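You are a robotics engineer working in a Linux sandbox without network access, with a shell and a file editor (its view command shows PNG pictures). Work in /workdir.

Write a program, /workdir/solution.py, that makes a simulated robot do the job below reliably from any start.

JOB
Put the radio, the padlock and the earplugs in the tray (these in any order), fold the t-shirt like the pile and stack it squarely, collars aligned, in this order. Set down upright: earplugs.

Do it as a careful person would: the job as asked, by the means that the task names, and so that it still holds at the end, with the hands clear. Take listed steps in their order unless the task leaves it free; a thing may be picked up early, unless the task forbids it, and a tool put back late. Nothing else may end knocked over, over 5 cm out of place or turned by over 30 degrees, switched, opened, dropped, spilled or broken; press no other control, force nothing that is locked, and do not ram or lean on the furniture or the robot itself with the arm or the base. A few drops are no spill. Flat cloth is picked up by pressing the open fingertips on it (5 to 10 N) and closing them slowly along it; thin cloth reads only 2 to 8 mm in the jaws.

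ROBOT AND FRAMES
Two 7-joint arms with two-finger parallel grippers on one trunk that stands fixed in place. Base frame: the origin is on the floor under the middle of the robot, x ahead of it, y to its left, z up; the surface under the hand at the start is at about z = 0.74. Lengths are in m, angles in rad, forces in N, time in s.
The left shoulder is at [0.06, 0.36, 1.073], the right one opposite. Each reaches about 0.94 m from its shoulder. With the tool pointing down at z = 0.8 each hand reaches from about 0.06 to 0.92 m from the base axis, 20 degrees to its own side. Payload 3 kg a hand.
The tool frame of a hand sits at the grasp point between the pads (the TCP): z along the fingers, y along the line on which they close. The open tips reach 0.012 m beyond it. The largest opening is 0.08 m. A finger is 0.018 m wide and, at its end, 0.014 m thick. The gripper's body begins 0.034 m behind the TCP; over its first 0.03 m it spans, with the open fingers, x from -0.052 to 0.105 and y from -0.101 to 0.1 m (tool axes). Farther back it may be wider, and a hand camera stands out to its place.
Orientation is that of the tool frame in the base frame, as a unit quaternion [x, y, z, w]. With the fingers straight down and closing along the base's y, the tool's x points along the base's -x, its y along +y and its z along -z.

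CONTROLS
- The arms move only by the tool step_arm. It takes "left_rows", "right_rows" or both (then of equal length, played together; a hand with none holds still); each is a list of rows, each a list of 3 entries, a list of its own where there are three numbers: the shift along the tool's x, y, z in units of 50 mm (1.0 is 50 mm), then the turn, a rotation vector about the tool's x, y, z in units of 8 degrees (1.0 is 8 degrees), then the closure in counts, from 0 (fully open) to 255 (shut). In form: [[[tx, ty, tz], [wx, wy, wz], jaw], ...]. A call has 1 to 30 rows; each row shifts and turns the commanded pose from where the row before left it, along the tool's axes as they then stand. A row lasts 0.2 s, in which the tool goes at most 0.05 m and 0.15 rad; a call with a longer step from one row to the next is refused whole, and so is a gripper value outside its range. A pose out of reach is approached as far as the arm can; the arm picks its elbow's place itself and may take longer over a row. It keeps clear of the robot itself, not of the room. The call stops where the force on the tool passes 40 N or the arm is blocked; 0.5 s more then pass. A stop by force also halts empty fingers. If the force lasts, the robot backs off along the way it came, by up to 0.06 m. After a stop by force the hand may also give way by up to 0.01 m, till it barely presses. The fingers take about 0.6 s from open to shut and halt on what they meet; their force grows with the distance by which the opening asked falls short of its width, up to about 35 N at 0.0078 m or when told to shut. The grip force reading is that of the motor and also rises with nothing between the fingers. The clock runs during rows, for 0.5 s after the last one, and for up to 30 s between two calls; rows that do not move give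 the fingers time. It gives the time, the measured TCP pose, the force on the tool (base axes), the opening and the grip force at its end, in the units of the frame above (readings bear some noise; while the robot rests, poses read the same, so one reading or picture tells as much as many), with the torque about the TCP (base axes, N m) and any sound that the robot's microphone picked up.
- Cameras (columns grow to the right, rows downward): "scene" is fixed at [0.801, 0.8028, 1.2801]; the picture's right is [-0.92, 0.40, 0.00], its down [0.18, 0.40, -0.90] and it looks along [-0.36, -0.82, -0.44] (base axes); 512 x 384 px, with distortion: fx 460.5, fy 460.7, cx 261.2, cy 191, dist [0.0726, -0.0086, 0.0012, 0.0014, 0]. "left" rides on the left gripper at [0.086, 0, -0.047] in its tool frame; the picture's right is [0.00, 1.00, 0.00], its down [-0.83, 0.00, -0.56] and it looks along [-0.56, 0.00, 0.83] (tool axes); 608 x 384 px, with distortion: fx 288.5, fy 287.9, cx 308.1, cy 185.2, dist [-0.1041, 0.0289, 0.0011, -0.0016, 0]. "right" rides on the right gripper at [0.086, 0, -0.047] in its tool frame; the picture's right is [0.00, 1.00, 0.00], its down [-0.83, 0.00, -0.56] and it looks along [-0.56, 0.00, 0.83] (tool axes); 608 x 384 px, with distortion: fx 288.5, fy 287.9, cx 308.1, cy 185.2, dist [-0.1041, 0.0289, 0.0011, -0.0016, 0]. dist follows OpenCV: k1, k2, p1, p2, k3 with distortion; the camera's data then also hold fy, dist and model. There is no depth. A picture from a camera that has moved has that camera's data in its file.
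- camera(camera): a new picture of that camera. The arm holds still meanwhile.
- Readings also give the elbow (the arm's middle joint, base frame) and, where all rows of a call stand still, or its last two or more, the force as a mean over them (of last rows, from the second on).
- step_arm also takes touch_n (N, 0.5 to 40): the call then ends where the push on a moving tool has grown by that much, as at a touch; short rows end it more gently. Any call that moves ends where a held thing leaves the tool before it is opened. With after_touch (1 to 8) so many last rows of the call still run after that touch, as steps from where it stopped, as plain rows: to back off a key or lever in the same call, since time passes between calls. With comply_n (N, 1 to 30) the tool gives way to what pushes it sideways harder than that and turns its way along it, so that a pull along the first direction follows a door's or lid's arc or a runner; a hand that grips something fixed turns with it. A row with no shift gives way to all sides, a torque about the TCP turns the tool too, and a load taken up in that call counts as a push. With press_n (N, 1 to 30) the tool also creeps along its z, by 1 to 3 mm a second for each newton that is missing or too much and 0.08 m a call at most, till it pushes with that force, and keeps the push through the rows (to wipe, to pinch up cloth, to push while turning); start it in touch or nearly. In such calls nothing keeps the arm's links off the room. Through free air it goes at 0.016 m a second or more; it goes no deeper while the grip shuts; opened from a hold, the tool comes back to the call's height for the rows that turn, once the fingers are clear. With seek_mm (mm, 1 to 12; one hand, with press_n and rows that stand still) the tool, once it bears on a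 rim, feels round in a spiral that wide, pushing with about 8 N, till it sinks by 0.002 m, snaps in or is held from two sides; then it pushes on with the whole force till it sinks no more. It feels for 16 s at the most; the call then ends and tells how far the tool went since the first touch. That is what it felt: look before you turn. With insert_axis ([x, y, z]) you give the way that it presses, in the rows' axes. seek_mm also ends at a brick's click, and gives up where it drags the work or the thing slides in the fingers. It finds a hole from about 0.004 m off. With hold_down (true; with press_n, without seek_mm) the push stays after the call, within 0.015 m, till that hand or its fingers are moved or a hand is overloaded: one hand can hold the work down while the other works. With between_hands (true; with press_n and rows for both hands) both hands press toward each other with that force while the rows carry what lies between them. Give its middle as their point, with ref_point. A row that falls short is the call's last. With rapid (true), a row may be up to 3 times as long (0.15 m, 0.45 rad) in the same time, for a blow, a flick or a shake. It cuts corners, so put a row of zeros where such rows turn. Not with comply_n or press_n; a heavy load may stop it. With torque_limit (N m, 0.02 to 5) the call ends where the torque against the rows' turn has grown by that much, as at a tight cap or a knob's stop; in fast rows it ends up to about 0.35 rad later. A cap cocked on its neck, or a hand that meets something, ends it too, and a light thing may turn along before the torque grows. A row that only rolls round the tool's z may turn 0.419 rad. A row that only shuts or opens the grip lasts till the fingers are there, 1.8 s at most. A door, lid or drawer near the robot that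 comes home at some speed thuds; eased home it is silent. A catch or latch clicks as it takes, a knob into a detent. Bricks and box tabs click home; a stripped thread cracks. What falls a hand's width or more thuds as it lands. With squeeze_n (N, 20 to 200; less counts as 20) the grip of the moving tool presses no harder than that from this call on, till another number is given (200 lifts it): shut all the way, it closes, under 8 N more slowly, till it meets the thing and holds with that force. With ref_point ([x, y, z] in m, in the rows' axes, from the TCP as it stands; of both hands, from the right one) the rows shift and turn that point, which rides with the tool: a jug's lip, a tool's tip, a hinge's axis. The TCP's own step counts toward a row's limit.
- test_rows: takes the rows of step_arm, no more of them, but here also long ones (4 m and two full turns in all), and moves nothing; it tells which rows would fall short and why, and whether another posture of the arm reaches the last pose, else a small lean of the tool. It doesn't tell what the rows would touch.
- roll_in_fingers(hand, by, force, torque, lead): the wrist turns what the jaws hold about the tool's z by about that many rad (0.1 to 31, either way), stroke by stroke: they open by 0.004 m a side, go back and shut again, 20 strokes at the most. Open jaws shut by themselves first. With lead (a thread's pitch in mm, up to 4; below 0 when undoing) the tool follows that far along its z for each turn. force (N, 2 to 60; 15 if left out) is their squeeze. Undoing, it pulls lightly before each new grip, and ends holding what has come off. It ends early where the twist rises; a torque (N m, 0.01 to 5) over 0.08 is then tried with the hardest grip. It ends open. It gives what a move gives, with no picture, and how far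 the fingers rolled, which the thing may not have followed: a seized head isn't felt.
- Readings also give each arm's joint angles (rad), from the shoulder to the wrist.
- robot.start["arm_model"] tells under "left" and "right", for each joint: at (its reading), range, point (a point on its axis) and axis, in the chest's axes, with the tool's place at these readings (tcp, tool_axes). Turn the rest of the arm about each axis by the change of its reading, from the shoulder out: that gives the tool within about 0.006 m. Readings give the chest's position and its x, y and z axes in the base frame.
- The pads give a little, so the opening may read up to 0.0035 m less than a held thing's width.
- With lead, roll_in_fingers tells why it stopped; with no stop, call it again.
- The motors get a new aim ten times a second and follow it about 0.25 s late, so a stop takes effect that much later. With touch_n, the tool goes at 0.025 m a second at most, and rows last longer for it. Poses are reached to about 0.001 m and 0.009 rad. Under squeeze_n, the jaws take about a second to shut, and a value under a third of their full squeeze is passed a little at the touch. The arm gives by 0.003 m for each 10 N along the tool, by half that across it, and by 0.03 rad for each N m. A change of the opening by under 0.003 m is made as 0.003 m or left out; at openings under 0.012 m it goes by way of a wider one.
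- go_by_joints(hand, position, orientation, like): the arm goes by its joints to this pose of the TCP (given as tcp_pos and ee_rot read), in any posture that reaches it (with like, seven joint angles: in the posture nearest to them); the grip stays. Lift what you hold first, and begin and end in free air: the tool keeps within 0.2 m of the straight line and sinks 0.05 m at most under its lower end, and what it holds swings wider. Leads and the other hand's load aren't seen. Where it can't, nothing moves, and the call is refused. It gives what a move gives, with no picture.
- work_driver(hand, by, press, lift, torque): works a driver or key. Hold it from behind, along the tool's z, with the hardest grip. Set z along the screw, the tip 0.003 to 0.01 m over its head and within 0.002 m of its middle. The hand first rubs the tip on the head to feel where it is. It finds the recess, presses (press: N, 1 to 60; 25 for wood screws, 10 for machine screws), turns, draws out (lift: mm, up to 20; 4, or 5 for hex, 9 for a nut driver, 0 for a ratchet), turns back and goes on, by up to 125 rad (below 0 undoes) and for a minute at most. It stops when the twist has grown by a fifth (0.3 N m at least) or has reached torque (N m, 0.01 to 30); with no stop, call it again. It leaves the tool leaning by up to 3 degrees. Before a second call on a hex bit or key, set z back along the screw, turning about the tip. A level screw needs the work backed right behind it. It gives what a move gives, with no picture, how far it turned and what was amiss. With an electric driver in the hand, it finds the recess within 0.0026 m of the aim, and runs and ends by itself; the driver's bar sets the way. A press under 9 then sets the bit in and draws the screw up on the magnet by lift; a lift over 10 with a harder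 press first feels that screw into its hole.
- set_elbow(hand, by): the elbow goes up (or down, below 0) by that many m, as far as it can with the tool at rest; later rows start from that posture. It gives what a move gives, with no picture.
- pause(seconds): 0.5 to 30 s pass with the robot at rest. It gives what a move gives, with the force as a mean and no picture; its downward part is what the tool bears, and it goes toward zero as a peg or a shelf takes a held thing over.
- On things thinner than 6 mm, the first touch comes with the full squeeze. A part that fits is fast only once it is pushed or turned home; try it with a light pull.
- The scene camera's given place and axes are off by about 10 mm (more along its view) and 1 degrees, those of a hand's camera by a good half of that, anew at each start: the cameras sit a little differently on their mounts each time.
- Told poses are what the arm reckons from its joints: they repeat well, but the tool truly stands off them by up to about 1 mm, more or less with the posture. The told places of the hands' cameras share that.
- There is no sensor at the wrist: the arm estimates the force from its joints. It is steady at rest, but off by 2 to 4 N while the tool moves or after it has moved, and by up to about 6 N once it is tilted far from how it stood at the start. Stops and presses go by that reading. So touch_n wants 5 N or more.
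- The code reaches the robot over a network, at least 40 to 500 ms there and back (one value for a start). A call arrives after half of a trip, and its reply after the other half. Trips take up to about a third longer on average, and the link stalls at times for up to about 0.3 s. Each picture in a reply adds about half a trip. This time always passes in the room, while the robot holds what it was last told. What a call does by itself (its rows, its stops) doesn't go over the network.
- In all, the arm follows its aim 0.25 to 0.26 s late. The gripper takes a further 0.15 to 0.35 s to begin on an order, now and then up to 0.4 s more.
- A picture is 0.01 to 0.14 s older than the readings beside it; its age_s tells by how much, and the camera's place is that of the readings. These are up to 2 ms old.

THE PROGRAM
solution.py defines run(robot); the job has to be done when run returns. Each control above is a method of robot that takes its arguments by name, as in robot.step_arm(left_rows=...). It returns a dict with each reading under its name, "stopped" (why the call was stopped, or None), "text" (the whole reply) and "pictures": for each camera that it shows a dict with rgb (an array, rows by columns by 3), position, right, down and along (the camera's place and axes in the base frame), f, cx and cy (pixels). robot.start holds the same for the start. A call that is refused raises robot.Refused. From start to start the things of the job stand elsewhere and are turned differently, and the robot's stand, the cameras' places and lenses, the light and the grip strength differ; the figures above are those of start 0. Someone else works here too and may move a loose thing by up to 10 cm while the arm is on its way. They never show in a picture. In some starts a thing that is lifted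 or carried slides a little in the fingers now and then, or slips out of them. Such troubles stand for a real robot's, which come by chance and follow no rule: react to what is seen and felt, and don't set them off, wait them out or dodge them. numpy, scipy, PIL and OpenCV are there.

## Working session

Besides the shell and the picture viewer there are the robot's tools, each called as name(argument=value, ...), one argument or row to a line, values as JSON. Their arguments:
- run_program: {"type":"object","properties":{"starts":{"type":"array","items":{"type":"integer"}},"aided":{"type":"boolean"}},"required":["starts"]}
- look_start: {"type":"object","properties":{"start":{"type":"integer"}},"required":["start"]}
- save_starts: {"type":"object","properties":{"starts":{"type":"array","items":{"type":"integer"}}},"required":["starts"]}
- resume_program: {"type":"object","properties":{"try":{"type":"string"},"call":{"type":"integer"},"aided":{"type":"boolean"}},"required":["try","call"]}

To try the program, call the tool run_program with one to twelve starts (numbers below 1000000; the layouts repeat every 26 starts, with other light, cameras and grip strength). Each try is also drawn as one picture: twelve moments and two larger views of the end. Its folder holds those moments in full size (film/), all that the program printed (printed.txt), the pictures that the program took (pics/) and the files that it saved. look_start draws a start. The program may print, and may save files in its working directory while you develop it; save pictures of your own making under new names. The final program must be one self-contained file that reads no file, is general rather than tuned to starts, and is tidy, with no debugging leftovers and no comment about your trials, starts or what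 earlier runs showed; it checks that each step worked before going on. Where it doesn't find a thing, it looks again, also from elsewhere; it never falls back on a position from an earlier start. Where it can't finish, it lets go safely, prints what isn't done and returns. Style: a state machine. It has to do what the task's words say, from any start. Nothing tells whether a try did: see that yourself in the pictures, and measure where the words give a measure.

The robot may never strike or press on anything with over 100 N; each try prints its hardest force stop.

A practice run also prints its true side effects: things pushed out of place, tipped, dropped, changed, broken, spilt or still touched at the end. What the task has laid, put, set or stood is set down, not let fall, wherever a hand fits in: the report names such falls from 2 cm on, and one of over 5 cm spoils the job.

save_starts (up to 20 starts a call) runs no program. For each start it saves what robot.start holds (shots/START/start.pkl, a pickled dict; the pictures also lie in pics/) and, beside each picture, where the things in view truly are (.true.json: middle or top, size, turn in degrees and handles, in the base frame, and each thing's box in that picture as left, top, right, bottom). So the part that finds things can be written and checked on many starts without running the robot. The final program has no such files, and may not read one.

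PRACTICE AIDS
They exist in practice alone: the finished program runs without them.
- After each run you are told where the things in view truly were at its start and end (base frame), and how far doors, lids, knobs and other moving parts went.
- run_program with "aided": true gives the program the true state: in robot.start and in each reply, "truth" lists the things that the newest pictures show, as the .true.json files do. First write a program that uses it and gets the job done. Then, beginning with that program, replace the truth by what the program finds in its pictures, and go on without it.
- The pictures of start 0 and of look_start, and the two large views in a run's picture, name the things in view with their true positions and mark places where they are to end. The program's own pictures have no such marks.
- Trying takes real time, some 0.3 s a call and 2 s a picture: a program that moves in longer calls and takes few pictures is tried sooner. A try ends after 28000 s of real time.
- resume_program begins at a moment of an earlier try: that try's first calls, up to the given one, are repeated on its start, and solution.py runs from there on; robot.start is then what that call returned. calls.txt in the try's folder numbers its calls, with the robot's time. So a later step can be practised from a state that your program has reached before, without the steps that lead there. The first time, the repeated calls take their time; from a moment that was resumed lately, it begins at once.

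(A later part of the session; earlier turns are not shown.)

run_program(
  starts=[66,72,75,76,95,77,73,74,64,62,65,57],
  aided=true,
)

```text
start 66: the program ran to its end; ended at 163 s after 103 calls; force stops 0; side effects: none; picture: runs/055_start66/film.png
truly, at the start (base frame, m): radio middle [0.491, -0.381, 0.755], turned 120.0 degrees; shirt tray top [0.69, -0.35, 0.744], turned -90.0 degrees; padlock middle [0.533, -0.142, 0.75], turned 52.0 degrees; earplugs middle [0.508, 0.223, 0.762], turned 171.0 degrees; blue t-shirt middle [0.686, 0.159, 0.77], its own corners (two of the hem, then the upper outer ends) [[0.608, 0.175, 0.742], [0.676, 0.129, 0.744], [0.678, 0.072, 0.741], [0.627, 0.245, 0.741]], the middle of its top edge [0.786, 0.139, 0.749], 18% lying open; tray middle [0.69, -0.35, 0.76], turned -90.0 degrees; folded blue t-shirt middle [0.723, 0.525, 0.771], turned -100.0 degrees; folded blue t-shirt middle [0.732, 0.52, 0.75], turned -103.0 degrees
truly, at the end (base frame, m): radio middle [0.731, -0.353, 0.759], turned 0.0 degrees; shirt tray top [0.69, -0.35, 0.744], turned -90.0 degrees; padlock middle [0.643, -0.383, 0.754], turned 90.0 degrees; earplugs middle [0.645, -0.335, 0.766], turned -145.0 degrees; blue t-shirt middle [0.686, 0.159, 0.77], its own corners (two of the hem, then the upper outer ends) [[0.608, 0.175, 0.742], [0.676, 0.129, 0.744], [0.678, 0.072, 0.741], [0.627, 0.245, 0.741]], the middle of its top edge [0.786, 0.139, 0.749], 18% lying open; tray middle [0.69, -0.35, 0.76], turned -90.0 degrees; bus coupler middle [0.505, 0.707, 0.748], turned -2.0 degrees; brown mailer right inner wall middle [0.553, 0.799, 0.741], turned to -0.0 degrees (shut 90.0, open 0.0); licence key case middle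 [0.62, 0.707, 0.748], turned 3.0 degrees; brown mailer right wall top middle [0.553, 0.837, 0.741], turned to -0.0 degrees (shut 90.0, open 0.0); brown mailer right front ear middle [0.467, 0.892, 0.741], turned to -0.0 degrees (shut 90.0, open 0.0)
truly, parts that move: brown mailer right inner wall turns from 90 (shut) to 0 (open) degrees: -0 at the start, -0 to -0 on the way, -0 at the end; brown mailer right wall top turns from 90 (shut) to 0 (open) degrees: -0 at the start, -0 to -0 on the way, -0 at the end; brown mailer right front ear turns from 90 (shut) to 0 (open) degrees: -0 at the start, -0 to -0 on the way, -0 at the end
Not done: the t-shirt not folded and stacked

start 72: the program ran to its end; ended at 102 s after 56 calls; force stops 0; side effects: none; picture: runs/055_start72/film.png
truly, at the start (base frame, m): radio middle [0.488, -0.524, 0.755], turned -125.0 degrees; shirt tray top [0.69, -0.45, 0.744], turned -90.0 degrees; padlock middle [0.461, -0.162, 0.75], turned 41.0 degrees; earplugs middle [0.456, 0.154, 0.762], turned 17.0 degrees; blue t-shirt middle [0.647, -0.019, 0.77], its own corners (two of the hem, then the upper outer ends) [[0.568, -0.033, 0.742], [0.649, -0.05, 0.744], [0.672, -0.102, 0.741], [0.56, 0.039, 0.741]], the middle of its top edge [0.748, 0.0, 0.749], 18% lying open; tray middle [0.69, -0.45, 0.76], turned -90.0 degrees
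truly, at the end (base frame, m): radio middle [0.728, -0.459, 0.759], turned 179.0 degrees; shirt tray top [0.69, -0.45, 0.744], turned -90.0 degrees; padlock middle [0.643, -0.486, 0.754], turned 0.0 degrees; earplugs middle [0.642, -0.39, 0.766], turned 62.0 degrees; blue t-shirt middle [0.647, -0.019, 0.77], its own corners (two of the hem, then the upper outer ends) [[0.568, -0.033, 0.742], [0.649, -0.05, 0.744], [0.672, -0.102, 0.741], [0.56, 0.039, 0.741]], the middle of its top edge [0.748, 0.0, 0.749], 18% lying open; tray middle [0.69, -0.45, 0.76], turned -90.0 degrees
Not done: the t-shirt not folded and stacked

start 75: the program ran to its end; ended at 115 s after 72 calls; force stops 0; side effects: none; picture: runs/055_start75/film.png
truly, at the start (base frame, m): radio middle [0.529, -0.473, 0.755], turned 171.0 degrees; shirt tray top [0.69, -0.5, 0.744], turned -90.0 degrees; padlock middle [0.513, -0.255, 0.75], turned -119.0 degrees; earplugs middle [0.503, -0.081, 0.762], turned -6.0 degrees; blue t-shirt middle [0.723, -0.01, 0.77], its own corners (two of the hem, then the upper outer ends) [[0.647, 0.014, 0.742], [0.711, -0.038, 0.744], [0.707, -0.095, 0.741], [0.672, 0.082, 0.741]], the middle of its top edge [0.821, -0.039, 0.749], 18% lying open; tray middle [0.69, -0.5, 0.76], turned -90.0 degrees; folded blue t-shirt middle [0.603, 0.336, 0.771], turned -61.0 degrees; folded blue t-shirt middle [0.609, 0.345, 0.75], turned -63.0 degrees
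truly, at the end (base frame, m): radio middle [0.73, -0.514, 0.759], turned 179.0 degrees; shirt tray top [0.698, -0.501, 0.744], turned -91.0 degrees; padlock middle [0.641, -0.537, 0.754], turned -91.0 degrees; earplugs middle [0.65, -0.491, 0.766], turned 37.0 degrees; blue t-shirt middle [0.723, -0.01, 0.77], its own corners (two of the hem, then the upper outer ends) [[0.647, 0.014, 0.742], [0.711, -0.038, 0.744], [0.707, -0.095, 0.741], [0.672, 0.082, 0.741]], the middle of its top edge [0.821, -0.039, 0.749], 18% lying open; tray middle [0.698, -0.501, 0.76], turned -91.0 degrees; bus coupler middle [0.505, 0.557, 0.748], turned -2.0 degrees; folded blue t-shirt middle [0.603, 0.336, 0.771], turned -61.0 degrees
place_item: the radio did not arrive
Not done: the t-shirt not folded and stacked

start 76: the program ran to its end; ended at 135 s after 70 calls; force stops 0; side effects: none; picture: runs/055_start76/film.png
truly, at the start (base frame, m): radio middle [0.596, -0.226, 0.755], turned 128.0 degrees; shirt tray top [0.69, -0.45, 0.744], turned -90.0 degrees; padlock middle [0.495, -0.341, 0.75], turned -108.0 degrees; earplugs middle [0.444, 0.352, 0.762], turned 117.0 degrees; blue t-shirt middle [0.737, 0.002, 0.77], its own corners (two of the hem, then the upper outer ends) [[0.657, -0.01, 0.742], [0.738, -0.029, 0.744], [0.76, -0.081, 0.741], [0.651, 0.062, 0.741]], the middle of its top edge [0.838, 0.019, 0.749], 18% lying open; tray middle [0.69, -0.45, 0.76], turned -90.0 degrees; folded blue t-shirt middle [0.699, 0.409, 0.771], turned -100.0 degrees; folded blue t-shirt middle [0.709, 0.405, 0.75], turned -103.0 degrees
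truly, at the end (base frame, m): radio middle [0.711, -0.48, 0.759], turned 90.0 degrees; shirt tray top [0.69, -0.45, 0.744], turned -90.0 degrees; padlock middle [0.733, -0.41, 0.754], turned -180.0 degrees; earplugs middle [0.653, -0.396, 0.766], turned -18.0 degrees; blue t-shirt middle [0.737, 0.002, 0.77], its own corners (two of the hem, then the upper outer ends) [[0.657, -0.01, 0.742], [0.738, -0.029, 0.744], [0.76, -0.081, 0.741], [0.651, 0.062, 0.741]], the middle of its top edge [0.838, 0.019, 0.749], 18% lying open; tray middle [0.69, -0.45, 0.76], turned -90.0 degrees; folded blue t-shirt middle [0.699, 0.409, 0.771], turned -100.0 degrees; folded blue t-shirt middle [0.709, 0.405, 0.75], turned -103.0 degrees
truly, parts that move: brown mailer right inner wall turns from 90 (shut) to 0 (open) degrees: -0 at the start, -0 to -0 on the way, -0 at the end; brown mailer right wall top turns from 90 (shut) to 0 (open) degrees: -0 at the start, -0 to -0 on the way, -0 at the end
Not done: the t-shirt not folded and stacked

start 95: the program ran to its end; ended at 138 s after 70 calls; force stops 0; side effects: none; picture: runs/055_start95/film.png
truly, at the start (base frame, m): radio middle [0.432, -0.154, 0.755], turned -79.0 degrees; shirt tray top [0.54, -0.4, 0.744], turned -90.0 degrees; padlock middle [0.358, -0.267, 0.75], turned 28.0 degrees; earplugs middle [0.323, 0.426, 0.762], turned 114.0 degrees; blue t-shirt middle [0.528, 0.002, 0.77], its own corners (two of the hem, then the upper outer ends) [[0.451, 0.023, 0.742], [0.517, -0.027, 0.744], [0.515, -0.084, 0.741], [0.474, 0.092, 0.741]], the middle of its top edge [0.627, -0.024, 0.749], 18% lying open; tray middle [0.54, -0.4, 0.76], turned -90.0 degrees; folded blue t-shirt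 middle [0.539, 0.471, 0.771], turned -88.0 degrees; folded blue t-shirt middle [0.548, 0.477, 0.75], turned -90.0 degrees
truly, at the end (base frame, m): radio middle [0.558, -0.429, 0.759], turned -90.0 degrees; shirt tray top [0.54, -0.4, 0.744], turned -90.0 degrees; padlock middle [0.586, -0.357, 0.754], turned -180.0 degrees; earplugs middle [0.506, -0.343, 0.766], turned -20.0 degrees; blue t-shirt middle [0.528, 0.002, 0.77], its own corners (two of the hem, then the upper outer ends) [[0.451, 0.023, 0.742], [0.517, -0.027, 0.744], [0.515, -0.084, 0.741], [0.474, 0.092, 0.741]], the middle of its top edge [0.627, -0.024, 0.749], 18% lying open; tray middle [0.54, -0.4, 0.76], turned -90.0 degrees; folded blue t-shirt middle [0.539, 0.471, 0.771], turned -88.0 degrees; folded blue t-shirt middle [0.548, 0.477, 0.75], turned -90.0 degrees
truly, parts that move: brown mailer right inner wall turns from 90 (shut) to 0 (open) degrees: -0 at the start, -0 to -0 on the way, -0 at the end; brown mailer right wall top turns from 90 (shut) to 0 (open) degrees: -0 at the start, -0 to -0 on the way, -0 at the end; brown mailer right outer wall turns from 90 (shut) to 0 (open) degrees: -0 at the start, -0 to -0 on the way, -0 at the end; brown mailer right front ear turns from 90 (shut) to 0 (open) degrees: -0 at the start, -0 to -0 on the way, -0 at the end; brown mailer right back ear turns from 90 (shut) to 0 (open) degrees: 0 at the start, 0 to 0 on the way, 0 at the end
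Not done: the t-shirt not folded and stacked

start 77: the program ran to its end; ended at 98 s after 56 calls; force stops 0; side effects: none; picture: runs/055_start77/film.png
truly, at the start (base frame, m): radio middle [0.39, -0.657, 0.755], turned 128.0 degrees; shirt tray top [0.59, -0.55, 0.744], turned -90.0 degrees; padlock middle [0.405, -0.271, 0.75], turned -4.0 degrees; earplugs middle [0.382, 0.122, 0.762], turned 103.0 degrees; blue t-shirt middle [0.569, -0.146, 0.77], its own corners (two of the hem, then the upper outer ends) [[0.488, -0.14, 0.742], [0.562, -0.177, 0.744], [0.572, -0.233, 0.741], [0.499, -0.068, 0.741]], the middle of its top edge [0.67, -0.153, 0.749], 18% lying open; tray middle [0.59, -0.55, 0.76], turned -90.0 degrees
truly, at the end (base frame, m): radio middle [0.39, -0.657, 0.755], turned 128.0 degrees; shirt tray top [0.59, -0.55, 0.744], turned -90.0 degrees; padlock middle [0.636, -0.582, 0.754], turned -91.0 degrees; earplugs middle [0.624, -0.494, 0.766], turned 148.0 degrees; blue t-shirt middle [0.569, -0.146, 0.77], its own corners (two of the hem, then the upper outer ends) [[0.488, -0.14, 0.742], [0.562, -0.177, 0.744], [0.572, -0.233, 0.741], [0.499, -0.068, 0.741]], the middle of its top edge [0.67, -0.153, 0.749], 18% lying open; tray middle [0.59, -0.55, 0.76], turned -90.0 degrees; folded blue t-shirt middle [0.542, 0.312, 0.771], turned -77.0 degrees
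truly, parts that move: brown mailer right inner wall turns from 90 (shut) to 0 (open) degrees: -0 at the start, -0 to -0 on the way, -0 at the end
Not done: the radio not in the tray, the t-shirt not folded and stacked

start 73: the program ran to its end; ended at 97 s after 51 calls; force stops 0; side effects: none; picture: runs/055_start73/film.png
truly, at the start (base frame, m): radio middle [0.691, 0.108, 0.755], turned -125.0 degrees; shirt tray top [0.877, 0.24, 0.744], turned -45.0 degrees; padlock middle [0.626, 0.294, 0.75], turned -163.0 degrees; earplugs middle [0.373, 0.595, 0.762], turned 36.0 degrees; blue t-shirt middle [0.607, 0.508, 0.77], its own corners (two of the hem, then the upper outer ends) [[0.549, 0.451, 0.742], [0.625, 0.483, 0.744], [0.674, 0.453, 0.741], [0.502, 0.505, 0.741]], the middle of its top edge [0.679, 0.58, 0.75], 17% lying open; folded blue t-shirt middle [0.313, 0.815, 0.771], turned -12.0 degrees; folded blue t-shirt middle [0.31, 0.825, 0.75], turned -15.0 degrees
truly, at the end (base frame, m): radio middle [0.833, 0.219, 0.759], turned -135.0 degrees; shirt tray top [0.877, 0.24, 0.744], turned -45.0 degrees; padlock middle [0.626, 0.294, 0.75], turned -163.0 degrees; earplugs middle [0.865, 0.271, 0.766], turned -144.0 degrees; blue t-shirt middle [0.607, 0.508, 0.77], its own corners (two of the hem, then the upper outer ends) [[0.549, 0.451, 0.742], [0.625, 0.483, 0.744], [0.674, 0.453, 0.741], [0.502, 0.505, 0.741]], the middle of its top edge [0.679, 0.58, 0.75], 17% lying open; tray middle [0.877, 0.24, 0.76], turned -45.0 degrees
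The hands cannot work together on this table.
Not done: the padlock not in the tray, the t-shirt not folded and stacked

start 74: the program ran to its end; ended at 100 s after 57 calls; force stops 0; side effects: none; picture: runs/055_start74/film.png
truly, at the start (base frame, m): radio middle [0.422, -0.382, 0.755], turned -107.0 degrees; shirt tray top [0.64, -0.35, 0.744], turned -90.0 degrees; padlock middle [0.47, -0.137, 0.75], turned 54.0 degrees; earplugs middle [0.512, 0.279, 0.762], turned -117.0 degrees; blue t-shirt middle [0.688, 0.042, 0.77], its own corners (two of the hem, then the upper outer ends) [[0.607, 0.046, 0.742], [0.682, 0.011, 0.744], [0.692, -0.045, 0.741], [0.616, 0.118, 0.741]], the middle of its top edge [0.79, 0.037, 0.749], 18% lying open; tray middle [0.64, -0.35, 0.76], turned -90.0 degrees; folded blue t-shirt middle [0.699, 0.517, 0.771], turned -96.0 degrees
truly, at the end (base frame, m): radio middle [0.675, -0.358, 0.759], turned -1.0 degrees; shirt tray top [0.64, -0.35, 0.744], turned -90.0 degrees; padlock middle [0.592, -0.384, 0.754], turned 90.0 degrees; earplugs middle [0.595, -0.336, 0.766], turned -73.0 degrees; blue t-shirt middle [0.688, 0.042, 0.77], its own corners (two of the hem, then the upper outer ends) [[0.607, 0.046, 0.742], [0.682, 0.011, 0.744], [0.692, -0.045, 0.741], [0.616, 0.118, 0.741]], the middle of its top edge [0.79, 0.037, 0.749], 18% lying open; tray middle [0.64, -0.35, 0.76], turned -90.0 degrees; bus coupler middle [0.455, 0.707, 0.748], turned -2.0 degrees; licence key case middle [0.57, 0.707, 0.748], turned 3.0 degrees; brown mailer right inner wall middle [0.503, 0.799, 0.741], turned to -0.0 degrees (shut 90.0, open 0.0); brown mailer right wall top middle [0.503, 0.837, 0.741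], turned to -0.0 degrees (shut 90.0, open 0.0); brown mailer right front ear middle [0.417, 0.892, 0.741], turned to -0.0 degrees (shut 90.0, open 0.0); brown mailer right outer wall middle [0.503, 0.876, 0.741], turned to -0.0 degrees (shut 90.0, open 0.0)
truly, parts that move: brown mailer right inner wall turns from 90 (shut) to 0 (open) degrees: -0 at the start, -0 to -0 on the way, -0 at the end; brown mailer right wall top turns from 90 (shut) to 0 (open) degrees: -0 at the start, -0 to -0 on the way, -0 at the end; brown mailer right front ear turns from 90 (shut) to 0 (open) degrees: -0 at the start, -0 to -0 on the way, -0 at the end; brown mailer right outer wall turns from 90 (shut) to 0 (open) degrees: -0 at the start, -0 to -0 on the way, -0 at the end
Not done: the t-shirt not folded and stacked

start 64: the program ran to its end; ended at 127 s after 70 calls; force stops 0; side effects: none; picture: runs/055_start64/film.png
truly, at the start (base frame, m): radio middle [0.348, -0.288, 0.755], turned 147.0 degrees; shirt tray top [0.54, -0.4, 0.744], turned -90.0 degrees; padlock middle [0.351, -0.09, 0.75], turned 116.0 degrees; earplugs middle [0.404, 0.324, 0.762], turned -136.0 degrees; blue t-shirt middle [0.484, 0.048, 0.77], its own corners (two of the hem, then the upper outer ends) [[0.407, 0.071, 0.742], [0.472, 0.02, 0.744], [0.47, -0.037, 0.741], [0.432, 0.139, 0.741]], the middle of its top edge [0.583, 0.02, 0.749], 18% lying open; tray middle [0.54, -0.4, 0.76], turned -90.0 degrees; folded blue t-shirt middle [0.601, 0.466, 0.771], turned -88.0 degrees; folded blue t-shirt middle [0.61, 0.471, 0.75], turned -90.0 degrees
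truly, at the end (base frame, m): radio middle [0.576, -0.411, 0.759], turned 180.0 degrees; shirt tray top [0.54, -0.4, 0.744], turned -90.0 degrees; padlock middle [0.493, -0.435, 0.754], turned 91.0 degrees; earplugs middle [0.496, -0.382, 0.766], turned 89.0 degrees; blue t-shirt middle [0.484, 0.048, 0.77], its own corners (two of the hem, then the upper outer ends) [[0.407, 0.071, 0.742], [0.472, 0.02, 0.744], [0.47, -0.037, 0.741], [0.432, 0.139, 0.741]], the middle of its top edge [0.583, 0.02, 0.749], 18% lying open; tray middle [0.54, -0.4, 0.76], turned -90.0 degrees; folded blue t-shirt middle [0.601, 0.466, 0.771], turned -88.0 degrees; folded blue t-shirt middle [0.61, 0.471, 0.75], turned -90.0 degrees
truly, parts that move: brown mailer right inner wall turns from 90 (shut) to 0 (open) degrees: -0 at the start, -0 to -0 on the way, -0 at the end
Not done: the t-shirt not folded and stacked

start 62: the program ran to its end; ended at 110 s after 57 calls; force stops 0; side effects: none; picture: runs/055_start62/film.png
truly, at the start (base frame, m): radio middle [0.607, -0.101, 0.755], turned -107.0 degrees; shirt tray top [0.69, -0.35, 0.744], turned -90.0 degrees; padlock middle [0.467, -0.02, 0.75], turned 37.0 degrees; earplugs middle [0.511, 0.24, 0.762], turned 106.0 degrees; blue t-shirt middle [0.609, 0.081, 0.77], its own corners (two of the hem, then the upper outer ends) [[0.534, 0.109, 0.742], [0.595, 0.054, 0.744], [0.59, -0.003, 0.741], [0.562, 0.175, 0.741]], the middle of its top edge [0.706, 0.048, 0.749], 18% lying open; tray middle [0.69, -0.35, 0.76], turned -90.0 degrees; folded blue t-shirt middle [0.618, 0.472, 0.771], turned -103.0 degrees
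truly, at the end (base frame, m): radio middle [0.709, -0.379, 0.759], turned -90.0 degrees; shirt tray top [0.69, -0.35, 0.744], turned -90.0 degrees; padlock middle [0.735, -0.308, 0.754], turned 179.0 degrees; earplugs middle [0.651, -0.296, 0.766], turned 106.0 degrees; blue t-shirt middle [0.609, 0.081, 0.77], its own corners (two of the hem, then the upper outer ends) [[0.534, 0.109, 0.742], [0.595, 0.054, 0.744], [0.59, -0.003, 0.741], [0.562, 0.175, 0.741]], the middle of its top edge [0.706, 0.048, 0.749], 18% lying open; tray middle [0.69, -0.35, 0.76], turned -90.0 degrees; bus coupler middle [0.505, 0.707, 0.748], turned -2.0 degrees; brown mailer right inner wall middle [0.553, 0.799, 0.741], turned to -0.0 degrees (shut 90.0, open 0.0); licence key case middle [0.62, 0.707, 0.748], turned 3.0 degrees; folded blue t-shirt middle [0.618, 0.472, 0.771], turned -103.0 degrees; brown mailer right wall top middle [0.553, 0.837, 0.741], turned to -0.0 degrees (shut 90.0, open 0.0); brown mailer right front ear middle [0.467, 0.892, 0.741], turned to -0.0 degrees (shut 90.0, open 0.0)
truly, parts that move: brown mailer right inner wall turns from 90 (shut) to 0 (open) degrees: -0 at the start, -0 to -0 on the way, -0 at the end; brown mailer right wall top turns from 90 (shut) to 0 (open) degrees: -0 at the start, -0 to -0 on the way, -0 at the end; brown mailer right front ear turns from 90 (shut) to 0 (open) degrees: -0 at the start, -0 to -0 on the way, -0 at the end
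Not done: the t-shirt not folded and stacked

start 65: the program ran to its end; ended at 118 s after 56 calls; force stops 0; side effects: none; picture: runs/055_start65/film.png
truly, at the start (base frame, m): radio middle [0.455, -0.338, 0.755], turned -168.0 degrees; shirt tray top [0.69, -0.35, 0.744], turned -90.0 degrees; padlock middle [0.661, -0.111, 0.75], turned 171.0 degrees; earplugs middle [0.478, 0.183, 0.762], turned 115.0 degrees; blue t-shirt middle [0.653, 0.145, 0.77], its own corners (two of the hem, then the upper outer ends) [[0.572, 0.15, 0.742], [0.647, 0.114, 0.744], [0.657, 0.058, 0.741], [0.581, 0.222, 0.741]], the middle of its top edge [0.755, 0.139, 0.749], 18% lying open; tray middle [0.69, -0.35, 0.76], turned -90.0 degrees; folded blue t-shirt middle [0.585, 0.47, 0.771], turned -83.0 degrees
truly, at the end (base frame, m): radio middle [0.725, -0.356, 0.759], turned -180.0 degrees; shirt tray top [0.69, -0.35, 0.744], turned -90.0 degrees; padlock middle [0.643, -0.382, 0.754], turned -89.0 degrees; earplugs middle [0.645, -0.331, 0.766], turned -19.0 degrees; blue t-shirt middle [0.653, 0.145, 0.77], its own corners (two of the hem, then the upper outer ends) [[0.572, 0.15, 0.742], [0.647, 0.114, 0.744], [0.657, 0.058, 0.741], [0.581, 0.222, 0.741]], the middle of its top edge [0.755, 0.139, 0.749], 18% lying open; tray middle [0.69, -0.35, 0.76], turned -90.0 degrees; folded blue t-shirt middle [0.585, 0.47, 0.771], turned -83.0 degrees; folded blue t-shirt middle [0.597, 0.48, 0.75], turned -85.0 degrees
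Not done: the t-shirt not folded and stacked

start 57: the program ran to its end; ended at 115 s after 66 calls; force stops 0; side effects: none; picture: runs/055_start57/film.png
truly, at the start (base frame, m): radio middle [0.604, -0.161, 0.755], turned -174.0 degrees; shirt tray top [0.69, -0.35, 0.744], turned -90.0 degrees; padlock middle [0.497, -0.034, 0.75], turned 49.0 degrees; earplugs middle [0.555, 0.22, 0.762], turned 3.0 degrees; blue t-shirt middle [0.723, 0.127, 0.77], its own corners (two of the hem, then the upper outer ends) [[0.648, 0.154, 0.742], [0.71, 0.1, 0.744], [0.704, 0.043, 0.741], [0.676, 0.221, 0.741]], the middle of its top edge [0.82, 0.094, 0.749], 18% lying open; tray middle [0.69, -0.35, 0.76], turned -90.0 degrees; folded blue t-shirt middle [0.686, 0.528, 0.771], turned -74.0 degrees; folded blue t-shirt middle [0.696, 0.541, 0.75], turned -76.0 degrees
truly, at the end (base frame, m): radio middle [0.724, -0.354, 0.759], turned 179.0 degrees; shirt tray top [0.69, -0.35, 0.744], turned -90.0 degrees; padlock middle [0.643, -0.382, 0.754], turned 91.0 degrees; earplugs middle [0.644, -0.33, 0.766], turned 45.0 degrees; blue t-shirt middle [0.723, 0.127, 0.77], its own corners (two of the hem, then the upper outer ends) [[0.648, 0.154, 0.742], [0.71, 0.1, 0.744], [0.704, 0.043, 0.741], [0.676, 0.221, 0.741]], the middle of its top edge [0.82, 0.094, 0.749], 18% lying open; tray middle [0.69, -0.35, 0.76], turned -90.0 degrees; bus coupler middle [0.505, 0.707, 0.748], turned -2.0 degrees; brown mailer right inner wall middle [0.553, 0.799, 0.741], turned to -0.0 degrees (shut 90.0, open 0.0); licence key case middle [0.62, 0.707, 0.748], turned 3.0 degrees; brown mailer right wall top middle [0.553, 0.837, 0.741], turned to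 -0.0 degrees (shut 90.0, open 0.0); brown mailer right front ear middle [0.467, 0.892, 0.741], turned to -0.0 degrees (shut 90.0, open 0.0)
truly, parts that move: brown mailer right inner wall turns from 90 (shut) to 0 (open) degrees: -0 at the start, -0 to -0 on the way, -0 at the end; brown mailer right wall top turns from 90 (shut) to 0 (open) degrees: -0 at the start, -0 to -0 on the way, -0 at the end; brown mailer right front ear turns from 90 (shut) to 0 (open) degrees: -0 at the start, -0 to -0 on the way, -0 at the end
pick_item: the earplugs is not in the grip
Not done: the t-shirt not folded and stacked
```

```bash
cd /workdir; ls; wc -l src/*; cat build.sh; cat src/e_items.py
```

```text
__pycache__
build.sh
dev
pics
runs
shots
solution.py
src
src_015
src_036
src_038
src_040
src_043
src_051
src_053
start0
tmp
   130 src/a_head.py
   235 src/b_view.py
   272 src/c_arm.py
   251 src/d_scene.py
   120 src/e_items.py
   132 src/f_shirt.py
   159 src/g_cloth.py
   309 src/j_job.py
   477 src/k_shirt.py
     4 src/z_run.py
  2089 total
#!/bin/bash
# build.sh [extra python appended after the dev hooks] ; build.sh final
cd /workdir
if [ "$1" = final ]; then cat src/*.py > solution.py; else cat src/*.py dev/dbg.py > solution.py; for a in "$@"; do if [ -f "$a" ]; then cat "$a"; else echo "$a"; fi >> solution.py; done; fi
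python3 -m py_compile solution.py && echo built


# ---------------------------------------------------------------- planning how a thing goes into the tray

class Transfer:
    """One thing's way from where it lies to where it is set down."""

    ENTRY, HOVER = 0.18, 0.12

    def __init__(self, kind, box, hand, grasp):
        self.kind, self.box, self.hand, self.grasp = kind, box, hand, grasp
        self.twist, self.goal, self.floor = 0.0, None, 0.0

    @property
    def opening(self):
        return min(0.08, 2 * self.kind.half[1] + 0.022)

    def holding(self, box):
        """The hand's pose that holds the thing level in this grasp when the thing is at that box."""
        return pose(box.point(*self.box.local(self.grasp[:2])), self.grasp[2] - TABLE_Z,
                    self.grasp[3] + box.angle - self.box.angle, self.grasp[4])

    def fingers(self, p, opening):
        """The room that the fingers take near their tips."""
        return Solid(p[:2], p[3], (0.011 + 0.03 * abs(p[4]), opening / 2 + 0.02), 0.0)

    def above(self, height, walls):
        """A pose above the grasp, the farther off a near wall the higher it is."""
        off = sum(normal * np.clip(0.2 + offset - self.grasp[:2] @ normal, 0, height - 0.08) for normal, offset in walls)
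        return raised(np.r_[self.grasp[:2] + off, self.grasp[2:]], height)

    def descent(self):
        return [raised(self.grasp, self.kind.height + 0.04), raised(self.grasp, self.kind.height + 0.022)]

    def carry(self, solids):
        """The lift and the way to above the goal, no higher than what is in between demands."""
        end = self.holding(self.goal)
        line = np.linspace(self.grasp[:2], end[:2], 40)
        over = [s.height for s in solids if s.distance(line).min() < 0.03 + self.kind.half[0] + self.kind.tail]
        height = self.grasp[2] - TABLE_Z + max(over + [0.01]) + 0.011
        return [raised(self.grasp, height), raised(end, height)]

    def landing(self):
        return self.holding(self.goal) + (0, 0, self.floor, 0, 0, 0)


def grasps(body, hand, kind, box, solids):
    """Ways for a hand to take a thing, most convenient first, each with the arm's state when it holds."""
    arm, options = body.arms[hand], []
    bearing = angle_of(box.centre - arm.shoulder[:2])
    long = kind.half[0] > 0.04
    for yaw in arm.yaws(box.centre, box.angle, math.pi if kind.tail else math.pi / 4):
        facing = Solid(box.centre, box.angle if kind.tail else yaw, box.half, box.height)
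        for pitch, roll, shift in itertools.product((0.0, -0.2, 0.13, -0.4), (0.0, -0.17, 0.17) if long else (0.0,),
                                                    (0.0, -0.022) if long else (0.0,)):
            way = Transfer(kind, facing, hand, pose(box.point(shift, 0), kind.grasp + 0.025 * abs(roll), yaw, pitch, roll))
            if arm.fits(way.grasp[:3], way.grasp, ()) and arm.clears_trunk(box.centre):
                crowding = min([box_gap(way.fingers(way.grasp, way.opening), s) for s in solids] + [0.01])
                cost = 0.15 * abs(yaw - bearing) + 4 * abs(pitch) + 12 * abs(roll) + 40 * abs(shift) - 100 * crowding
                options.append((cost, way))
    hard = [s for s in solids if s.height < 0.06]
    away = sum(normal @ left_of(heading(bearing)) for normal, offset in body.walls
               if arm.shoulder[:2] @ normal - offset < 0.4)
    for _, way in sorted(options, key=lambda o: o[0])[:40]:
        entry, path = way.above(way.ENTRY, body.walls), [way.above(way.HOVER, body.walls), *way.descent(), way.grasp]
        for way.twist in (0.6 * np.sign(away), np.sign(away)) if abs(away) > 0.3 else (0.0,):
            joints = body.posture(hand, entry, way.twist, solids)
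            room, state = (-1, None) if joints is None else body.foresee(hand, path, (entry, joints), False, hard)
            if room > 0.008:
                yield way, state


def tray_slots(body, way, tray, contents, table):
    """Places in the tray with room for the thing and the fingers; the handiest corner is kept for last."""
    kind, arm, slots = way.kind, body.arms[way.hand], []
    inner = Solid(tray.centre, tray.angle, tray.half - TRAY_WALL - 0.003, 0)
    places = np.array([tray.point(*o) for o in itertools.product(np.arange(-0.07, 0.071, 0.005), repeat=2)])
    handiest = max(rectangle(tray.centre, tray.angle, inner.half - 0.035), key=lambda c: c @ (table.left - table.inward))
    for quarter in range(-3, 4):
        angle = way.box.angle + wrap(tray.angle - way.box.angle, QUARTER) + quarter * QUARTER
        box = Solid((0, 0), angle, kind.half, kind.height)
        hold = way.holding(box)
        if not np.isclose(arm.yaws(tray.centre, hold[3]), hold[3]).any():
            continue
        shapes = kind.whole(box), way.fingers(hold, 2 * kind.half[1] + 0.012)
        rim = np.concatenate([np.linspace(s.corners, np.roll(s.corners, 1, 0), 5).reshape(-1, 2) for s in shapes])
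        points = places[:, None] + rim
        room = np.min([-inner.distance(points)] + [s.distance(points) for s in contents], (0, 2))
        middles = places + shapes[0].centre
        packing = np.linalg.norm(middles - handiest, axis=1) + np.abs(tray.local(middles)).max(1)
        kept = np.linalg.norm(points[:, :len(rim) // 2] - handiest, axis=-1).min(1)
        packing -= 5 * np.maximum(0.04 - kept, 0) if kind.tail else 0
        score = 25 * np.minimum(room, 0.011 if kind.tail else 0.016) + packing - 0.006 * abs(quarter)
        allowed = (room > 0.003) & arm.fits(np.c_[places, np.zeros(len(places))] + hold[:3], hold, body.walls)
        for _ in range(3):
            if allowed.any():
                best = np.argmax(np.where(allowed, score, -1))
                slots.append((score[best], Solid(places[best], angle, kind.half, kind.height)))
                allowed &= (places - places[best]) @ table.left > 0.008
    return [box for _, box in sorted(slots, key=lambda s: -s[0])]


def handover_spots(way, table, solids, arm):
    """Free places on the table from which the other arm can take over, the handiest first."""
    places = np.array([table.place(deep, table.across(way.box.centre) + across)
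                       for deep in np.arange(0.07, 0.3, 0.02) for across in np.arange(-0.6, 0.6, 0.02)])
    places = places[(np.min([s.distance(places) for s in solids], 0) > 0.075) & arm.clears_trunk(places - (0.02, 0))]
    reach, now = (np.linalg.norm(xy - arm.shoulder[:2], axis=-1) for xy in (places, way.box.centre))
    cost = 3 * np.maximum(reach - min(0.68, now - 0.1), 0) + np.linalg.norm(places - way.box.centre, axis=1)
    return [Solid(places[i], way.box.angle, way.kind.half, way.kind.height) for i in np.argsort(cost)[:12] if reach[i] < 0.75]


def workable(body, way, state, goals, floor, solids):
    """Give the transfer the first of these goals that the arm can serve; tell whether there was one."""
    way.floor = floor
    for way.goal in goals[:12]:
        path = way.carry(solids) + [way.landing(), raised(way.landing(), way.HOVER)]
        if body.foresee(way.hand, path, state, False, [s for s in solids if s.height < 0.06])[0] > 0.008:
            return True
    return False
```

```bash
cd /workdir; cat src/j_job.py
```

```text
# ---------------------------------------------------------------- the state machine

class Job:
    """Each state does one step, checks it and returns the state that comes next."""

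    LIMITS = {"survey": 3, "choose_item": 40, "pick_item": 36, "place_item": 30, "aim_item": 10, "check_item": 36,
              "read_shirt": 120, "tow_tip": 6, "take_tip": 10, "hoist": 14, "take_second": 14, "take_pair": 12, "open_out": 20,
              "shake_out": 14, "fold_side": 30, "shift_shirt": 24, "line_up": 36, "slide_packet": 14, "pull_pile": 8,
              "push_pile": 8, "stack": 6, "check_stack": 8, "return_pile": 16}
    OPENING = ("hoist", "take_second", "take_pair", "open_out", "shake_out")

    def __init__(self, robot):
        self.body = Body(robot)
        self.shoulders = {h: arm.shoulder for h, arm in self.body.arms.items()}
        self.cloth = ClothMoves(self.body)
        self.table = self.tray = self.pile = self.heap = self.way = None
        self.shirt = self.tow = self.tail = self.sheet = self.packet = None
        self.home = self.under = self.goal = None
        self.folds, self.shakes, self.margin = 0, 0, 0.02
        self.items, self.stowed, self.given_up, self.barred = {}, set(), set(), []
        self.visits, self.troubles = Counter(), Counter()
        self.laid_out = self.halved = self.stacked = self.ending = False

    def run(self, state="survey"):
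        while state != "finish":
            state = self.step(state)
        self.finish()

    def step(self, state):
        self.visits[state] += 1
        if self.visits[state] > self.LIMITS.get(state, 4):
            return self.give_up()
        try:
            return getattr(self, state)()
        except (Trouble, self.body.robot.Refused) as trouble:
            return self.recover(state, trouble)

    def recover(self, state, trouble):
        print(f"{state}: {trouble}")
        if state in self.OPENING and any(self.cloth.holds(h) and self.body.pose(h)[2] > TABLE_Z + 0.1 for h in HANDS):
            return "hoist"
        if state in ("fold_half", "stack"):
            self.cloth.put_back()
        self.let_go()
        if state in ("survey", "check_stack", "return_pile"):
            return state
        if state == "tuck_in":
            return "check_stack"
        if state == "read_shirt":
            self.troubles["t-shirt"] += 1
            return state if self.troubles["t-shirt"] < 5 else self.give_up()
        if state.endswith("_item") and self.way:
            self.troubles[self.way.kind.name] += 1
            if self.troubles[self.way.kind.name] > 6:
                self.given_up.add(self.way.kind.name)
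            return "choose_item" if state == "check_item" else "check_item"
        return "read_shirt"

    def give_up(self):
        """End the job, after pushing the pile back if that has been moved."""
        ended, self.ending = self.ending, True
        if self.visits["hoist"] > self.LIMITS["hoist"]:
            self.cloth.put_back()
        self.let_go()
        return "return_pile" if self.home and not ended else "finish"

    def let_go(self):
        """Set down whatever the hands hold, open them and lift them clear."""
        for hand in filter(self.cloth.holds, HANDS):
            self.body.grip({hand: 0.0}, rows=3)
        for hand in filter(self.cloth.holds, HANDS):
            self.body.move({hand: [raised(self.body.pose(hand), 0.013)]}, touch_n=6, lean=False)
            self.body.grip({hand: self.body.gap(hand) + 0.02}, rows=3)
        for hand in HANDS:
            here = self.body.pose(hand)
            if here[2] < TABLE_Z + 0.14:
                self.body.move({hand: [raised(here, 0.15)]}, speed=0.12)

    def finish(self):
        self.let_go()
        missing = [f"the {kind.name} not in the tray" for kind in ITEMS if kind.name not in self.stowed]
        missing += [] if self.stacked else ["the t-shirt not folded and stacked"]
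        if self.home and np.linalg.norm(self.home.centre - self.pile.centre) > 0.04:
            missing.append("the pile not back in its place")
        print("Not done: " + ", ".join(missing) if missing else "Done.")

    # ------------------------------------------------------------ looking

    def distance(self, hand, xy):
        return np.linalg.norm(self.shoulders[hand][:2] - xy)

    def go(self, hand, goals, twist=0.0):
        """Bring the empty hand through free air to the first of these poses it can get to; tell whether it did."""
        body, solids = self.body, [s for s in (self.tray, self.pile, self.heap) if s is not None]
        here = body.pose(hand)
        for goal in goals:
            joints = body.posture(hand, goal, twist, solids)
            if joints is None:
                continue
            if here[2] < TABLE_Z + 0.16:
                body.travel({hand: [raised(here, 0.17)]})
            if np.linalg.norm(goal - here) < 0.15 and np.abs(joints - body.joints(hand)).max() < 0.3:
                body.travel({hand: [goal]})
                return True
            for inward in (0.0, 0.1, 0.1):
                here = body.pose(hand)
                if inward and body.walls:
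                    normal = min(body.walls, key=lambda w: here[:2] @ w[0] - w[1])[0]
                    body.travel({hand: [here + np.r_[inward * normal, 0, 0, 0, 0]]})
                if body.swing_room(hand, joints, solids) > 0.008:
                    if body.swing(hand, goal, joints):
                        return True
                    break
        return False

    def park(self, hand, far=False):
        """Draw the hand back to its own side, and farther out if need be."""
        here, home = self.body.pose(hand), self.shoulders[hand][:2]
        spots = [home + (ahead, SIDE[hand] * out) for ahead, out in ((0.3, 0.27), (0.36, 0.04), (0.36, -0.04), (0.3, -0.14))]
        spots = spots if far else spots[1:]
        if np.linalg.norm(here[:2] - spots[0]) > 0.1 or here[2] < TABLE_Z + 0.19:
            self.go(hand, [pose(spot, 0.34, np.clip(here[3], -1.5, 1.5)) for spot in spots])

    def overlook(self, xy, height=0.3, hands=None):
        """A picture from above a place, by a hand that can get there; None if neither can."""
        for hand in hands or sorted(HANDS, key=lambda h: self.distance(h, xy)):
            bearing = angle_of(xy - self.shoulders[hand][:2])
            yaws = [self.body.pose(hand)[3]] + [bearing - SIDE[hand] * k * 0.8 for k in range(4)]
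            goals = [aimed(xy, height, yaw, pitch) for pitch in (-0.35, -0.15, 0.05, 0.25) for yaw in yaws]
            goals = [g for g in goals if self.body.arms[hand].fits(g[:3], g, self.body.walls)]
            if goals:
                self.make_way(hand, xy)
                if self.go(hand, goals):
                    return self.body.look(hand)
        return None

    def make_way(self, hand, *places):
        """Park the other hand if it is near where this one is going."""
        line = np.concatenate([np.linspace(self.body.pose(hand)[:2], xy, 10) for xy in places])
        if np.linalg.norm(line - self.body.pose(OTHER[hand])[:2], axis=1).min() < 0.4:
            self.park(OTHER[hand], far=(SIDE[OTHER[hand]] * line[:, 1]).max() > 0.2)

    def survey(self):
        """Find the table and its walls, calibrate the hand cameras, and find all things of the job."""
        body, start = self.body, self.body.robot.start
        first = self.visits["survey"] == 1
        views = [body.view(start["pictures"][h], h) for h in HANDS] if first else [body.look(h) for h in HANDS]
        ahead = 0.42 + 0.06 * (self.visits["survey"] - 1)
        vantages = (("left", (ahead, 0.16), 0.58, 0.0, -0.25), ("right", (ahead, -0.25), 0.58, 0.0, -0.25),
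                    ("left", (ahead + 0.16, 0.25), 0.4, -1.3, -0.15), ("left", (ahead + 0.08, 0.3), 0.42, 1.2, -0.15),
                    ("left", (ahead, 0.44), 0.42, 0.0, -0.1), ("right", (ahead + 0.12, -0.2), 0.4, 1.3, -0.15),
                    ("right", (ahead + 0.08, -0.2), 0.42, -0.7, -0.15))
        for number, (hand, xy, height, yaw, pitch) in enumerate(vantages):
            if self.go(hand, [pose(np.add(xy, shift), height, yaw, pitch) for shift in ((0, 0), (-0.06, 0.1))]):
                views.append(body.look(hand))
            if number < 2:
                body.walls = Table(views, self.shoulders.values()).walls
        for view in views:
            view.mount(np.zeros(6))
        body.mounts = calibrate(views, Grid((0.2, -0.8), (1.2, 0.9), 0.003))
        for view in views:
            view.mount(body.mounts[view.hand])
        self.table = Table(views, self.shoulders.values())
        body.walls = self.table.walls
        self.tray, self.pile = find_tray(views), find_pile(views)
        if self.tray is None or self.pile is None:
            views += filter(None, [self.overlook(self.table.place(0.28, across), 0.4) for across in (-0.35, 0.25, 0.45)])
            self.tray, self.pile = find_tray(views), find_pile(views)
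        if self.tray is None or self.pile is None:
            raise Trouble("the tray or the pile is not in view")
        self.heap = find_heap(views, self.table, self.pile)
        self.items = {kind.name: kind.find(views, self.table) for kind in ITEMS}
        return "choose_item"

    # ------------------------------------------------------------ things into the tray

    def solids(self, but=None):
        others = [k.whole(self.items[k.name]) for k in ITEMS if k is not but and self.items[k.name] is not None]
        return [s for s in (self.tray, self.pile, self.heap) if s is not None] + others

    def contents(self, but):
        return [k.whole(self.items[k.name]) for k in ITEMS if k is not but and k.name in self.stowed]

    def search(self, kind):
        """Look for a thing from above where it was last seen, then along the whole table."""
        last = self.items[kind.name]
        middle = self.table.across(self.tray.centre)
        places = [] if last is None else [last.centre]
        for xy in places + [self.table.place(0.22, middle + across) for across in (0.05, 0.35, 0.65)]:
            view = self.overlook(xy, 0.36)
            box = view and kind.find([view], self.table)
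            if box is not None:
                return kind.find([view], self.table, box.centre) or box
        return None

    def aim(self, way, state):
        """Choose the transfer's place in the tray."""
        slots = tray_slots(self.body, way, self.tray, self.contents(way.kind), self.table)
        return workable(self.body, way, state, slots, TRAY_FLOOR, self.solids(way.kind))

    def transfers(self, kind):
        """Transfers into the tray, then those to a spot where the other hand can take over."""
        box, solids = self.items[kind.name], self.solids(kind)
        hands = sorted(HANDS, key=lambda h: self.distance(h, self.tray.centre))
        for hand in hands:
            barred = any(h == hand and box.distance(xy) < 0.02 for h, xy in self.barred)
            if self.distance(hand, self.tray.centre) < 0.9 and not barred:
                yield from (way for way, state in grasps(self.body, hand, kind, box, solids) if self.aim(way, state))
        for way, state in grasps(self.body, hands[1], kind, box, solids):
            if workable(self.body, way, state, handover_spots(way, self.table, solids, self.body.arms[hands[0]]), 0.0, solids):
                yield way

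    def plan(self, kind):
        """The handiest transfer; after repeated trouble with a thing, a different one."""
        skipped = 3 * max(0, self.troubles[kind.name] - 1)
        return next(itertools.islice(self.transfers(kind), skipped, None), None) or next(self.transfers(kind), None)

    def choose_item(self):
        todo = [kind for kind in ITEMS if kind.name not in self.stowed | self.given_up]
        for kind in todo:
            if self.items[kind.name] is None:
                self.items[kind.name] = self.search(kind)
            self.way = self.items[kind.name] and self.plan(kind)
            if self.way:
                return "pick_item"
        self.given_up.update(kind.name for kind in todo)
        if self.farthest(self.lane(0.25)[0], 0.2, 0.155, 0.05, 0.5) < 0.15:
            print("The hands cannot work together on this table.")
            return "finish"
        return "read_shirt"

    def pick_item(self):
        body, way = self.body, self.way
        hand, kind = way.hand, way.kind
        self.make_way(hand, way.grasp[:2], way.goal.centre)
        if not self.go(hand, [way.above(way.ENTRY, body.walls)], way.twist):
            self.barred += [(hand, way.box.centre)] if self.troubles[kind.name] >= 2 else []
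            raise Trouble(f"no free way to the {kind.name}")
        body.travel({hand: [way.above(way.HOVER, body.walls)]}, opening=way.opening, lean=False)
        box = self.items[kind.name] = kind.find([body.look(hand)], self.table, way.box.centre)
        if box is None:
            self.items[kind.name] = way.box
            return "check_item"
        box.angle = way.box.angle + (wrap(box.angle - way.box.angle) if kind.tail else 0.0)
        if np.linalg.norm(box.centre - way.box.centre) > 0.012 or abs(box.angle - way.box.angle) > 0.15:
            return "choose_item"
        way.grasp[:4], way.box = way.holding(box)[:4], box
        body.travel({hand: way.descent()}, speed=0.15, lean=False)
        body.move({hand: [way.grasp]}, speed=0.05, touch_n=8, lean=False)
        if body.pose(hand)[2] > way.grasp[2] + 0.006:
            raise Trouble(f"the fingers met something beside the {kind.name}")
        body.grip({hand: 0.0})
        if not self.holds(way):
            raise Trouble(f"the {kind.name} is not in the grip")
        return "place_item"

    def holds(self, way):
        return abs(self.body.gap(way.hand) - 2 * way.kind.half[1]) < 0.008

    def look_past(self, way):
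        """A picture by the hand that holds the thing, with the thing itself left out."""
        view, here = self.body.look(way.hand), self.body.pose(way.hand)
        corners = rectangle(way.goal.centre, way.goal.angle, way.kind.half + 0.006)
        view.hide([at(c, here[2] - way.grasp[2] + h) for c in corners for h in (-0.004, way.kind.height + 0.004)])
        return view

    def place_item(self):
        body, way = self.body, self.way
        hand, kind = way.hand, way.kind
        for goal in way.carry(self.solids(kind)):
            if not (body.move({hand: [goal]}, speed=0.17, lean=False) and self.holds(way)):
                raise Trouble(f"the {kind.name} did not arrive")
        way.grasp, way.box = way.holding(way.goal), way.goal
        if way.floor and not tray_stands(self.look_past(way), self.tray):
            return "aim_item"
        landing = way.landing()
        body.move({hand: [landing - (0, 0, 0.006, 0, 0, 0)]}, speed=0.05, touch_n=6, lean=False)
        if not self.holds(way):
            raise Trouble(f"the {kind.name} left the grip")
        if body.pose(hand)[2] > landing[2] + 0.008:
            return "aim_item"
        body.grip({hand: 2 * kind.half[1] + 0.012}, rows=3)
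        self.items[kind.name] = way.goal
        body.travel({hand: [raised(landing, way.HOVER)]}, speed=0.15, lean=False)
        return "check_item"

    def aim_item(self):
        """With the thing in the hand, look at the tray from higher up and choose the place in it anew."""
        body, way = self.body, self.way
        body.move({way.hand: [raised(way.grasp, 0.22)]}, speed=0.15, lean=False)
        self.tray = find_tray([self.look_past(way)], self.tray) or self.tray
        if not self.aim(way, (body.pose(way.hand), body.joints(way.hand))):
            raise Trouble(f"no place in the tray for the {way.kind.name}")
        return "place_item"

    def check_item(self):
        """See where the thing last handled is now."""
        kind, hand = self.way.kind, self.way.hand
        view = self.body.look(hand)
        box = kind.find([view], self.table, self.body.pose(hand)[:2], floor=TRAY_FLOOR) or self.search(kind)
        if box is None or self.items[kind.name] is not self.way.goal or self.way.goal.distance(box.centre) > -0.005:
            self.items[kind.name] = box
        if box is None:
            self.given_up.add(kind.name)
        elif self.tray.distance(self.items[kind.name].corners).max() < 0.0:
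            self.stowed.add(kind.name)
        return "choose_item"
```

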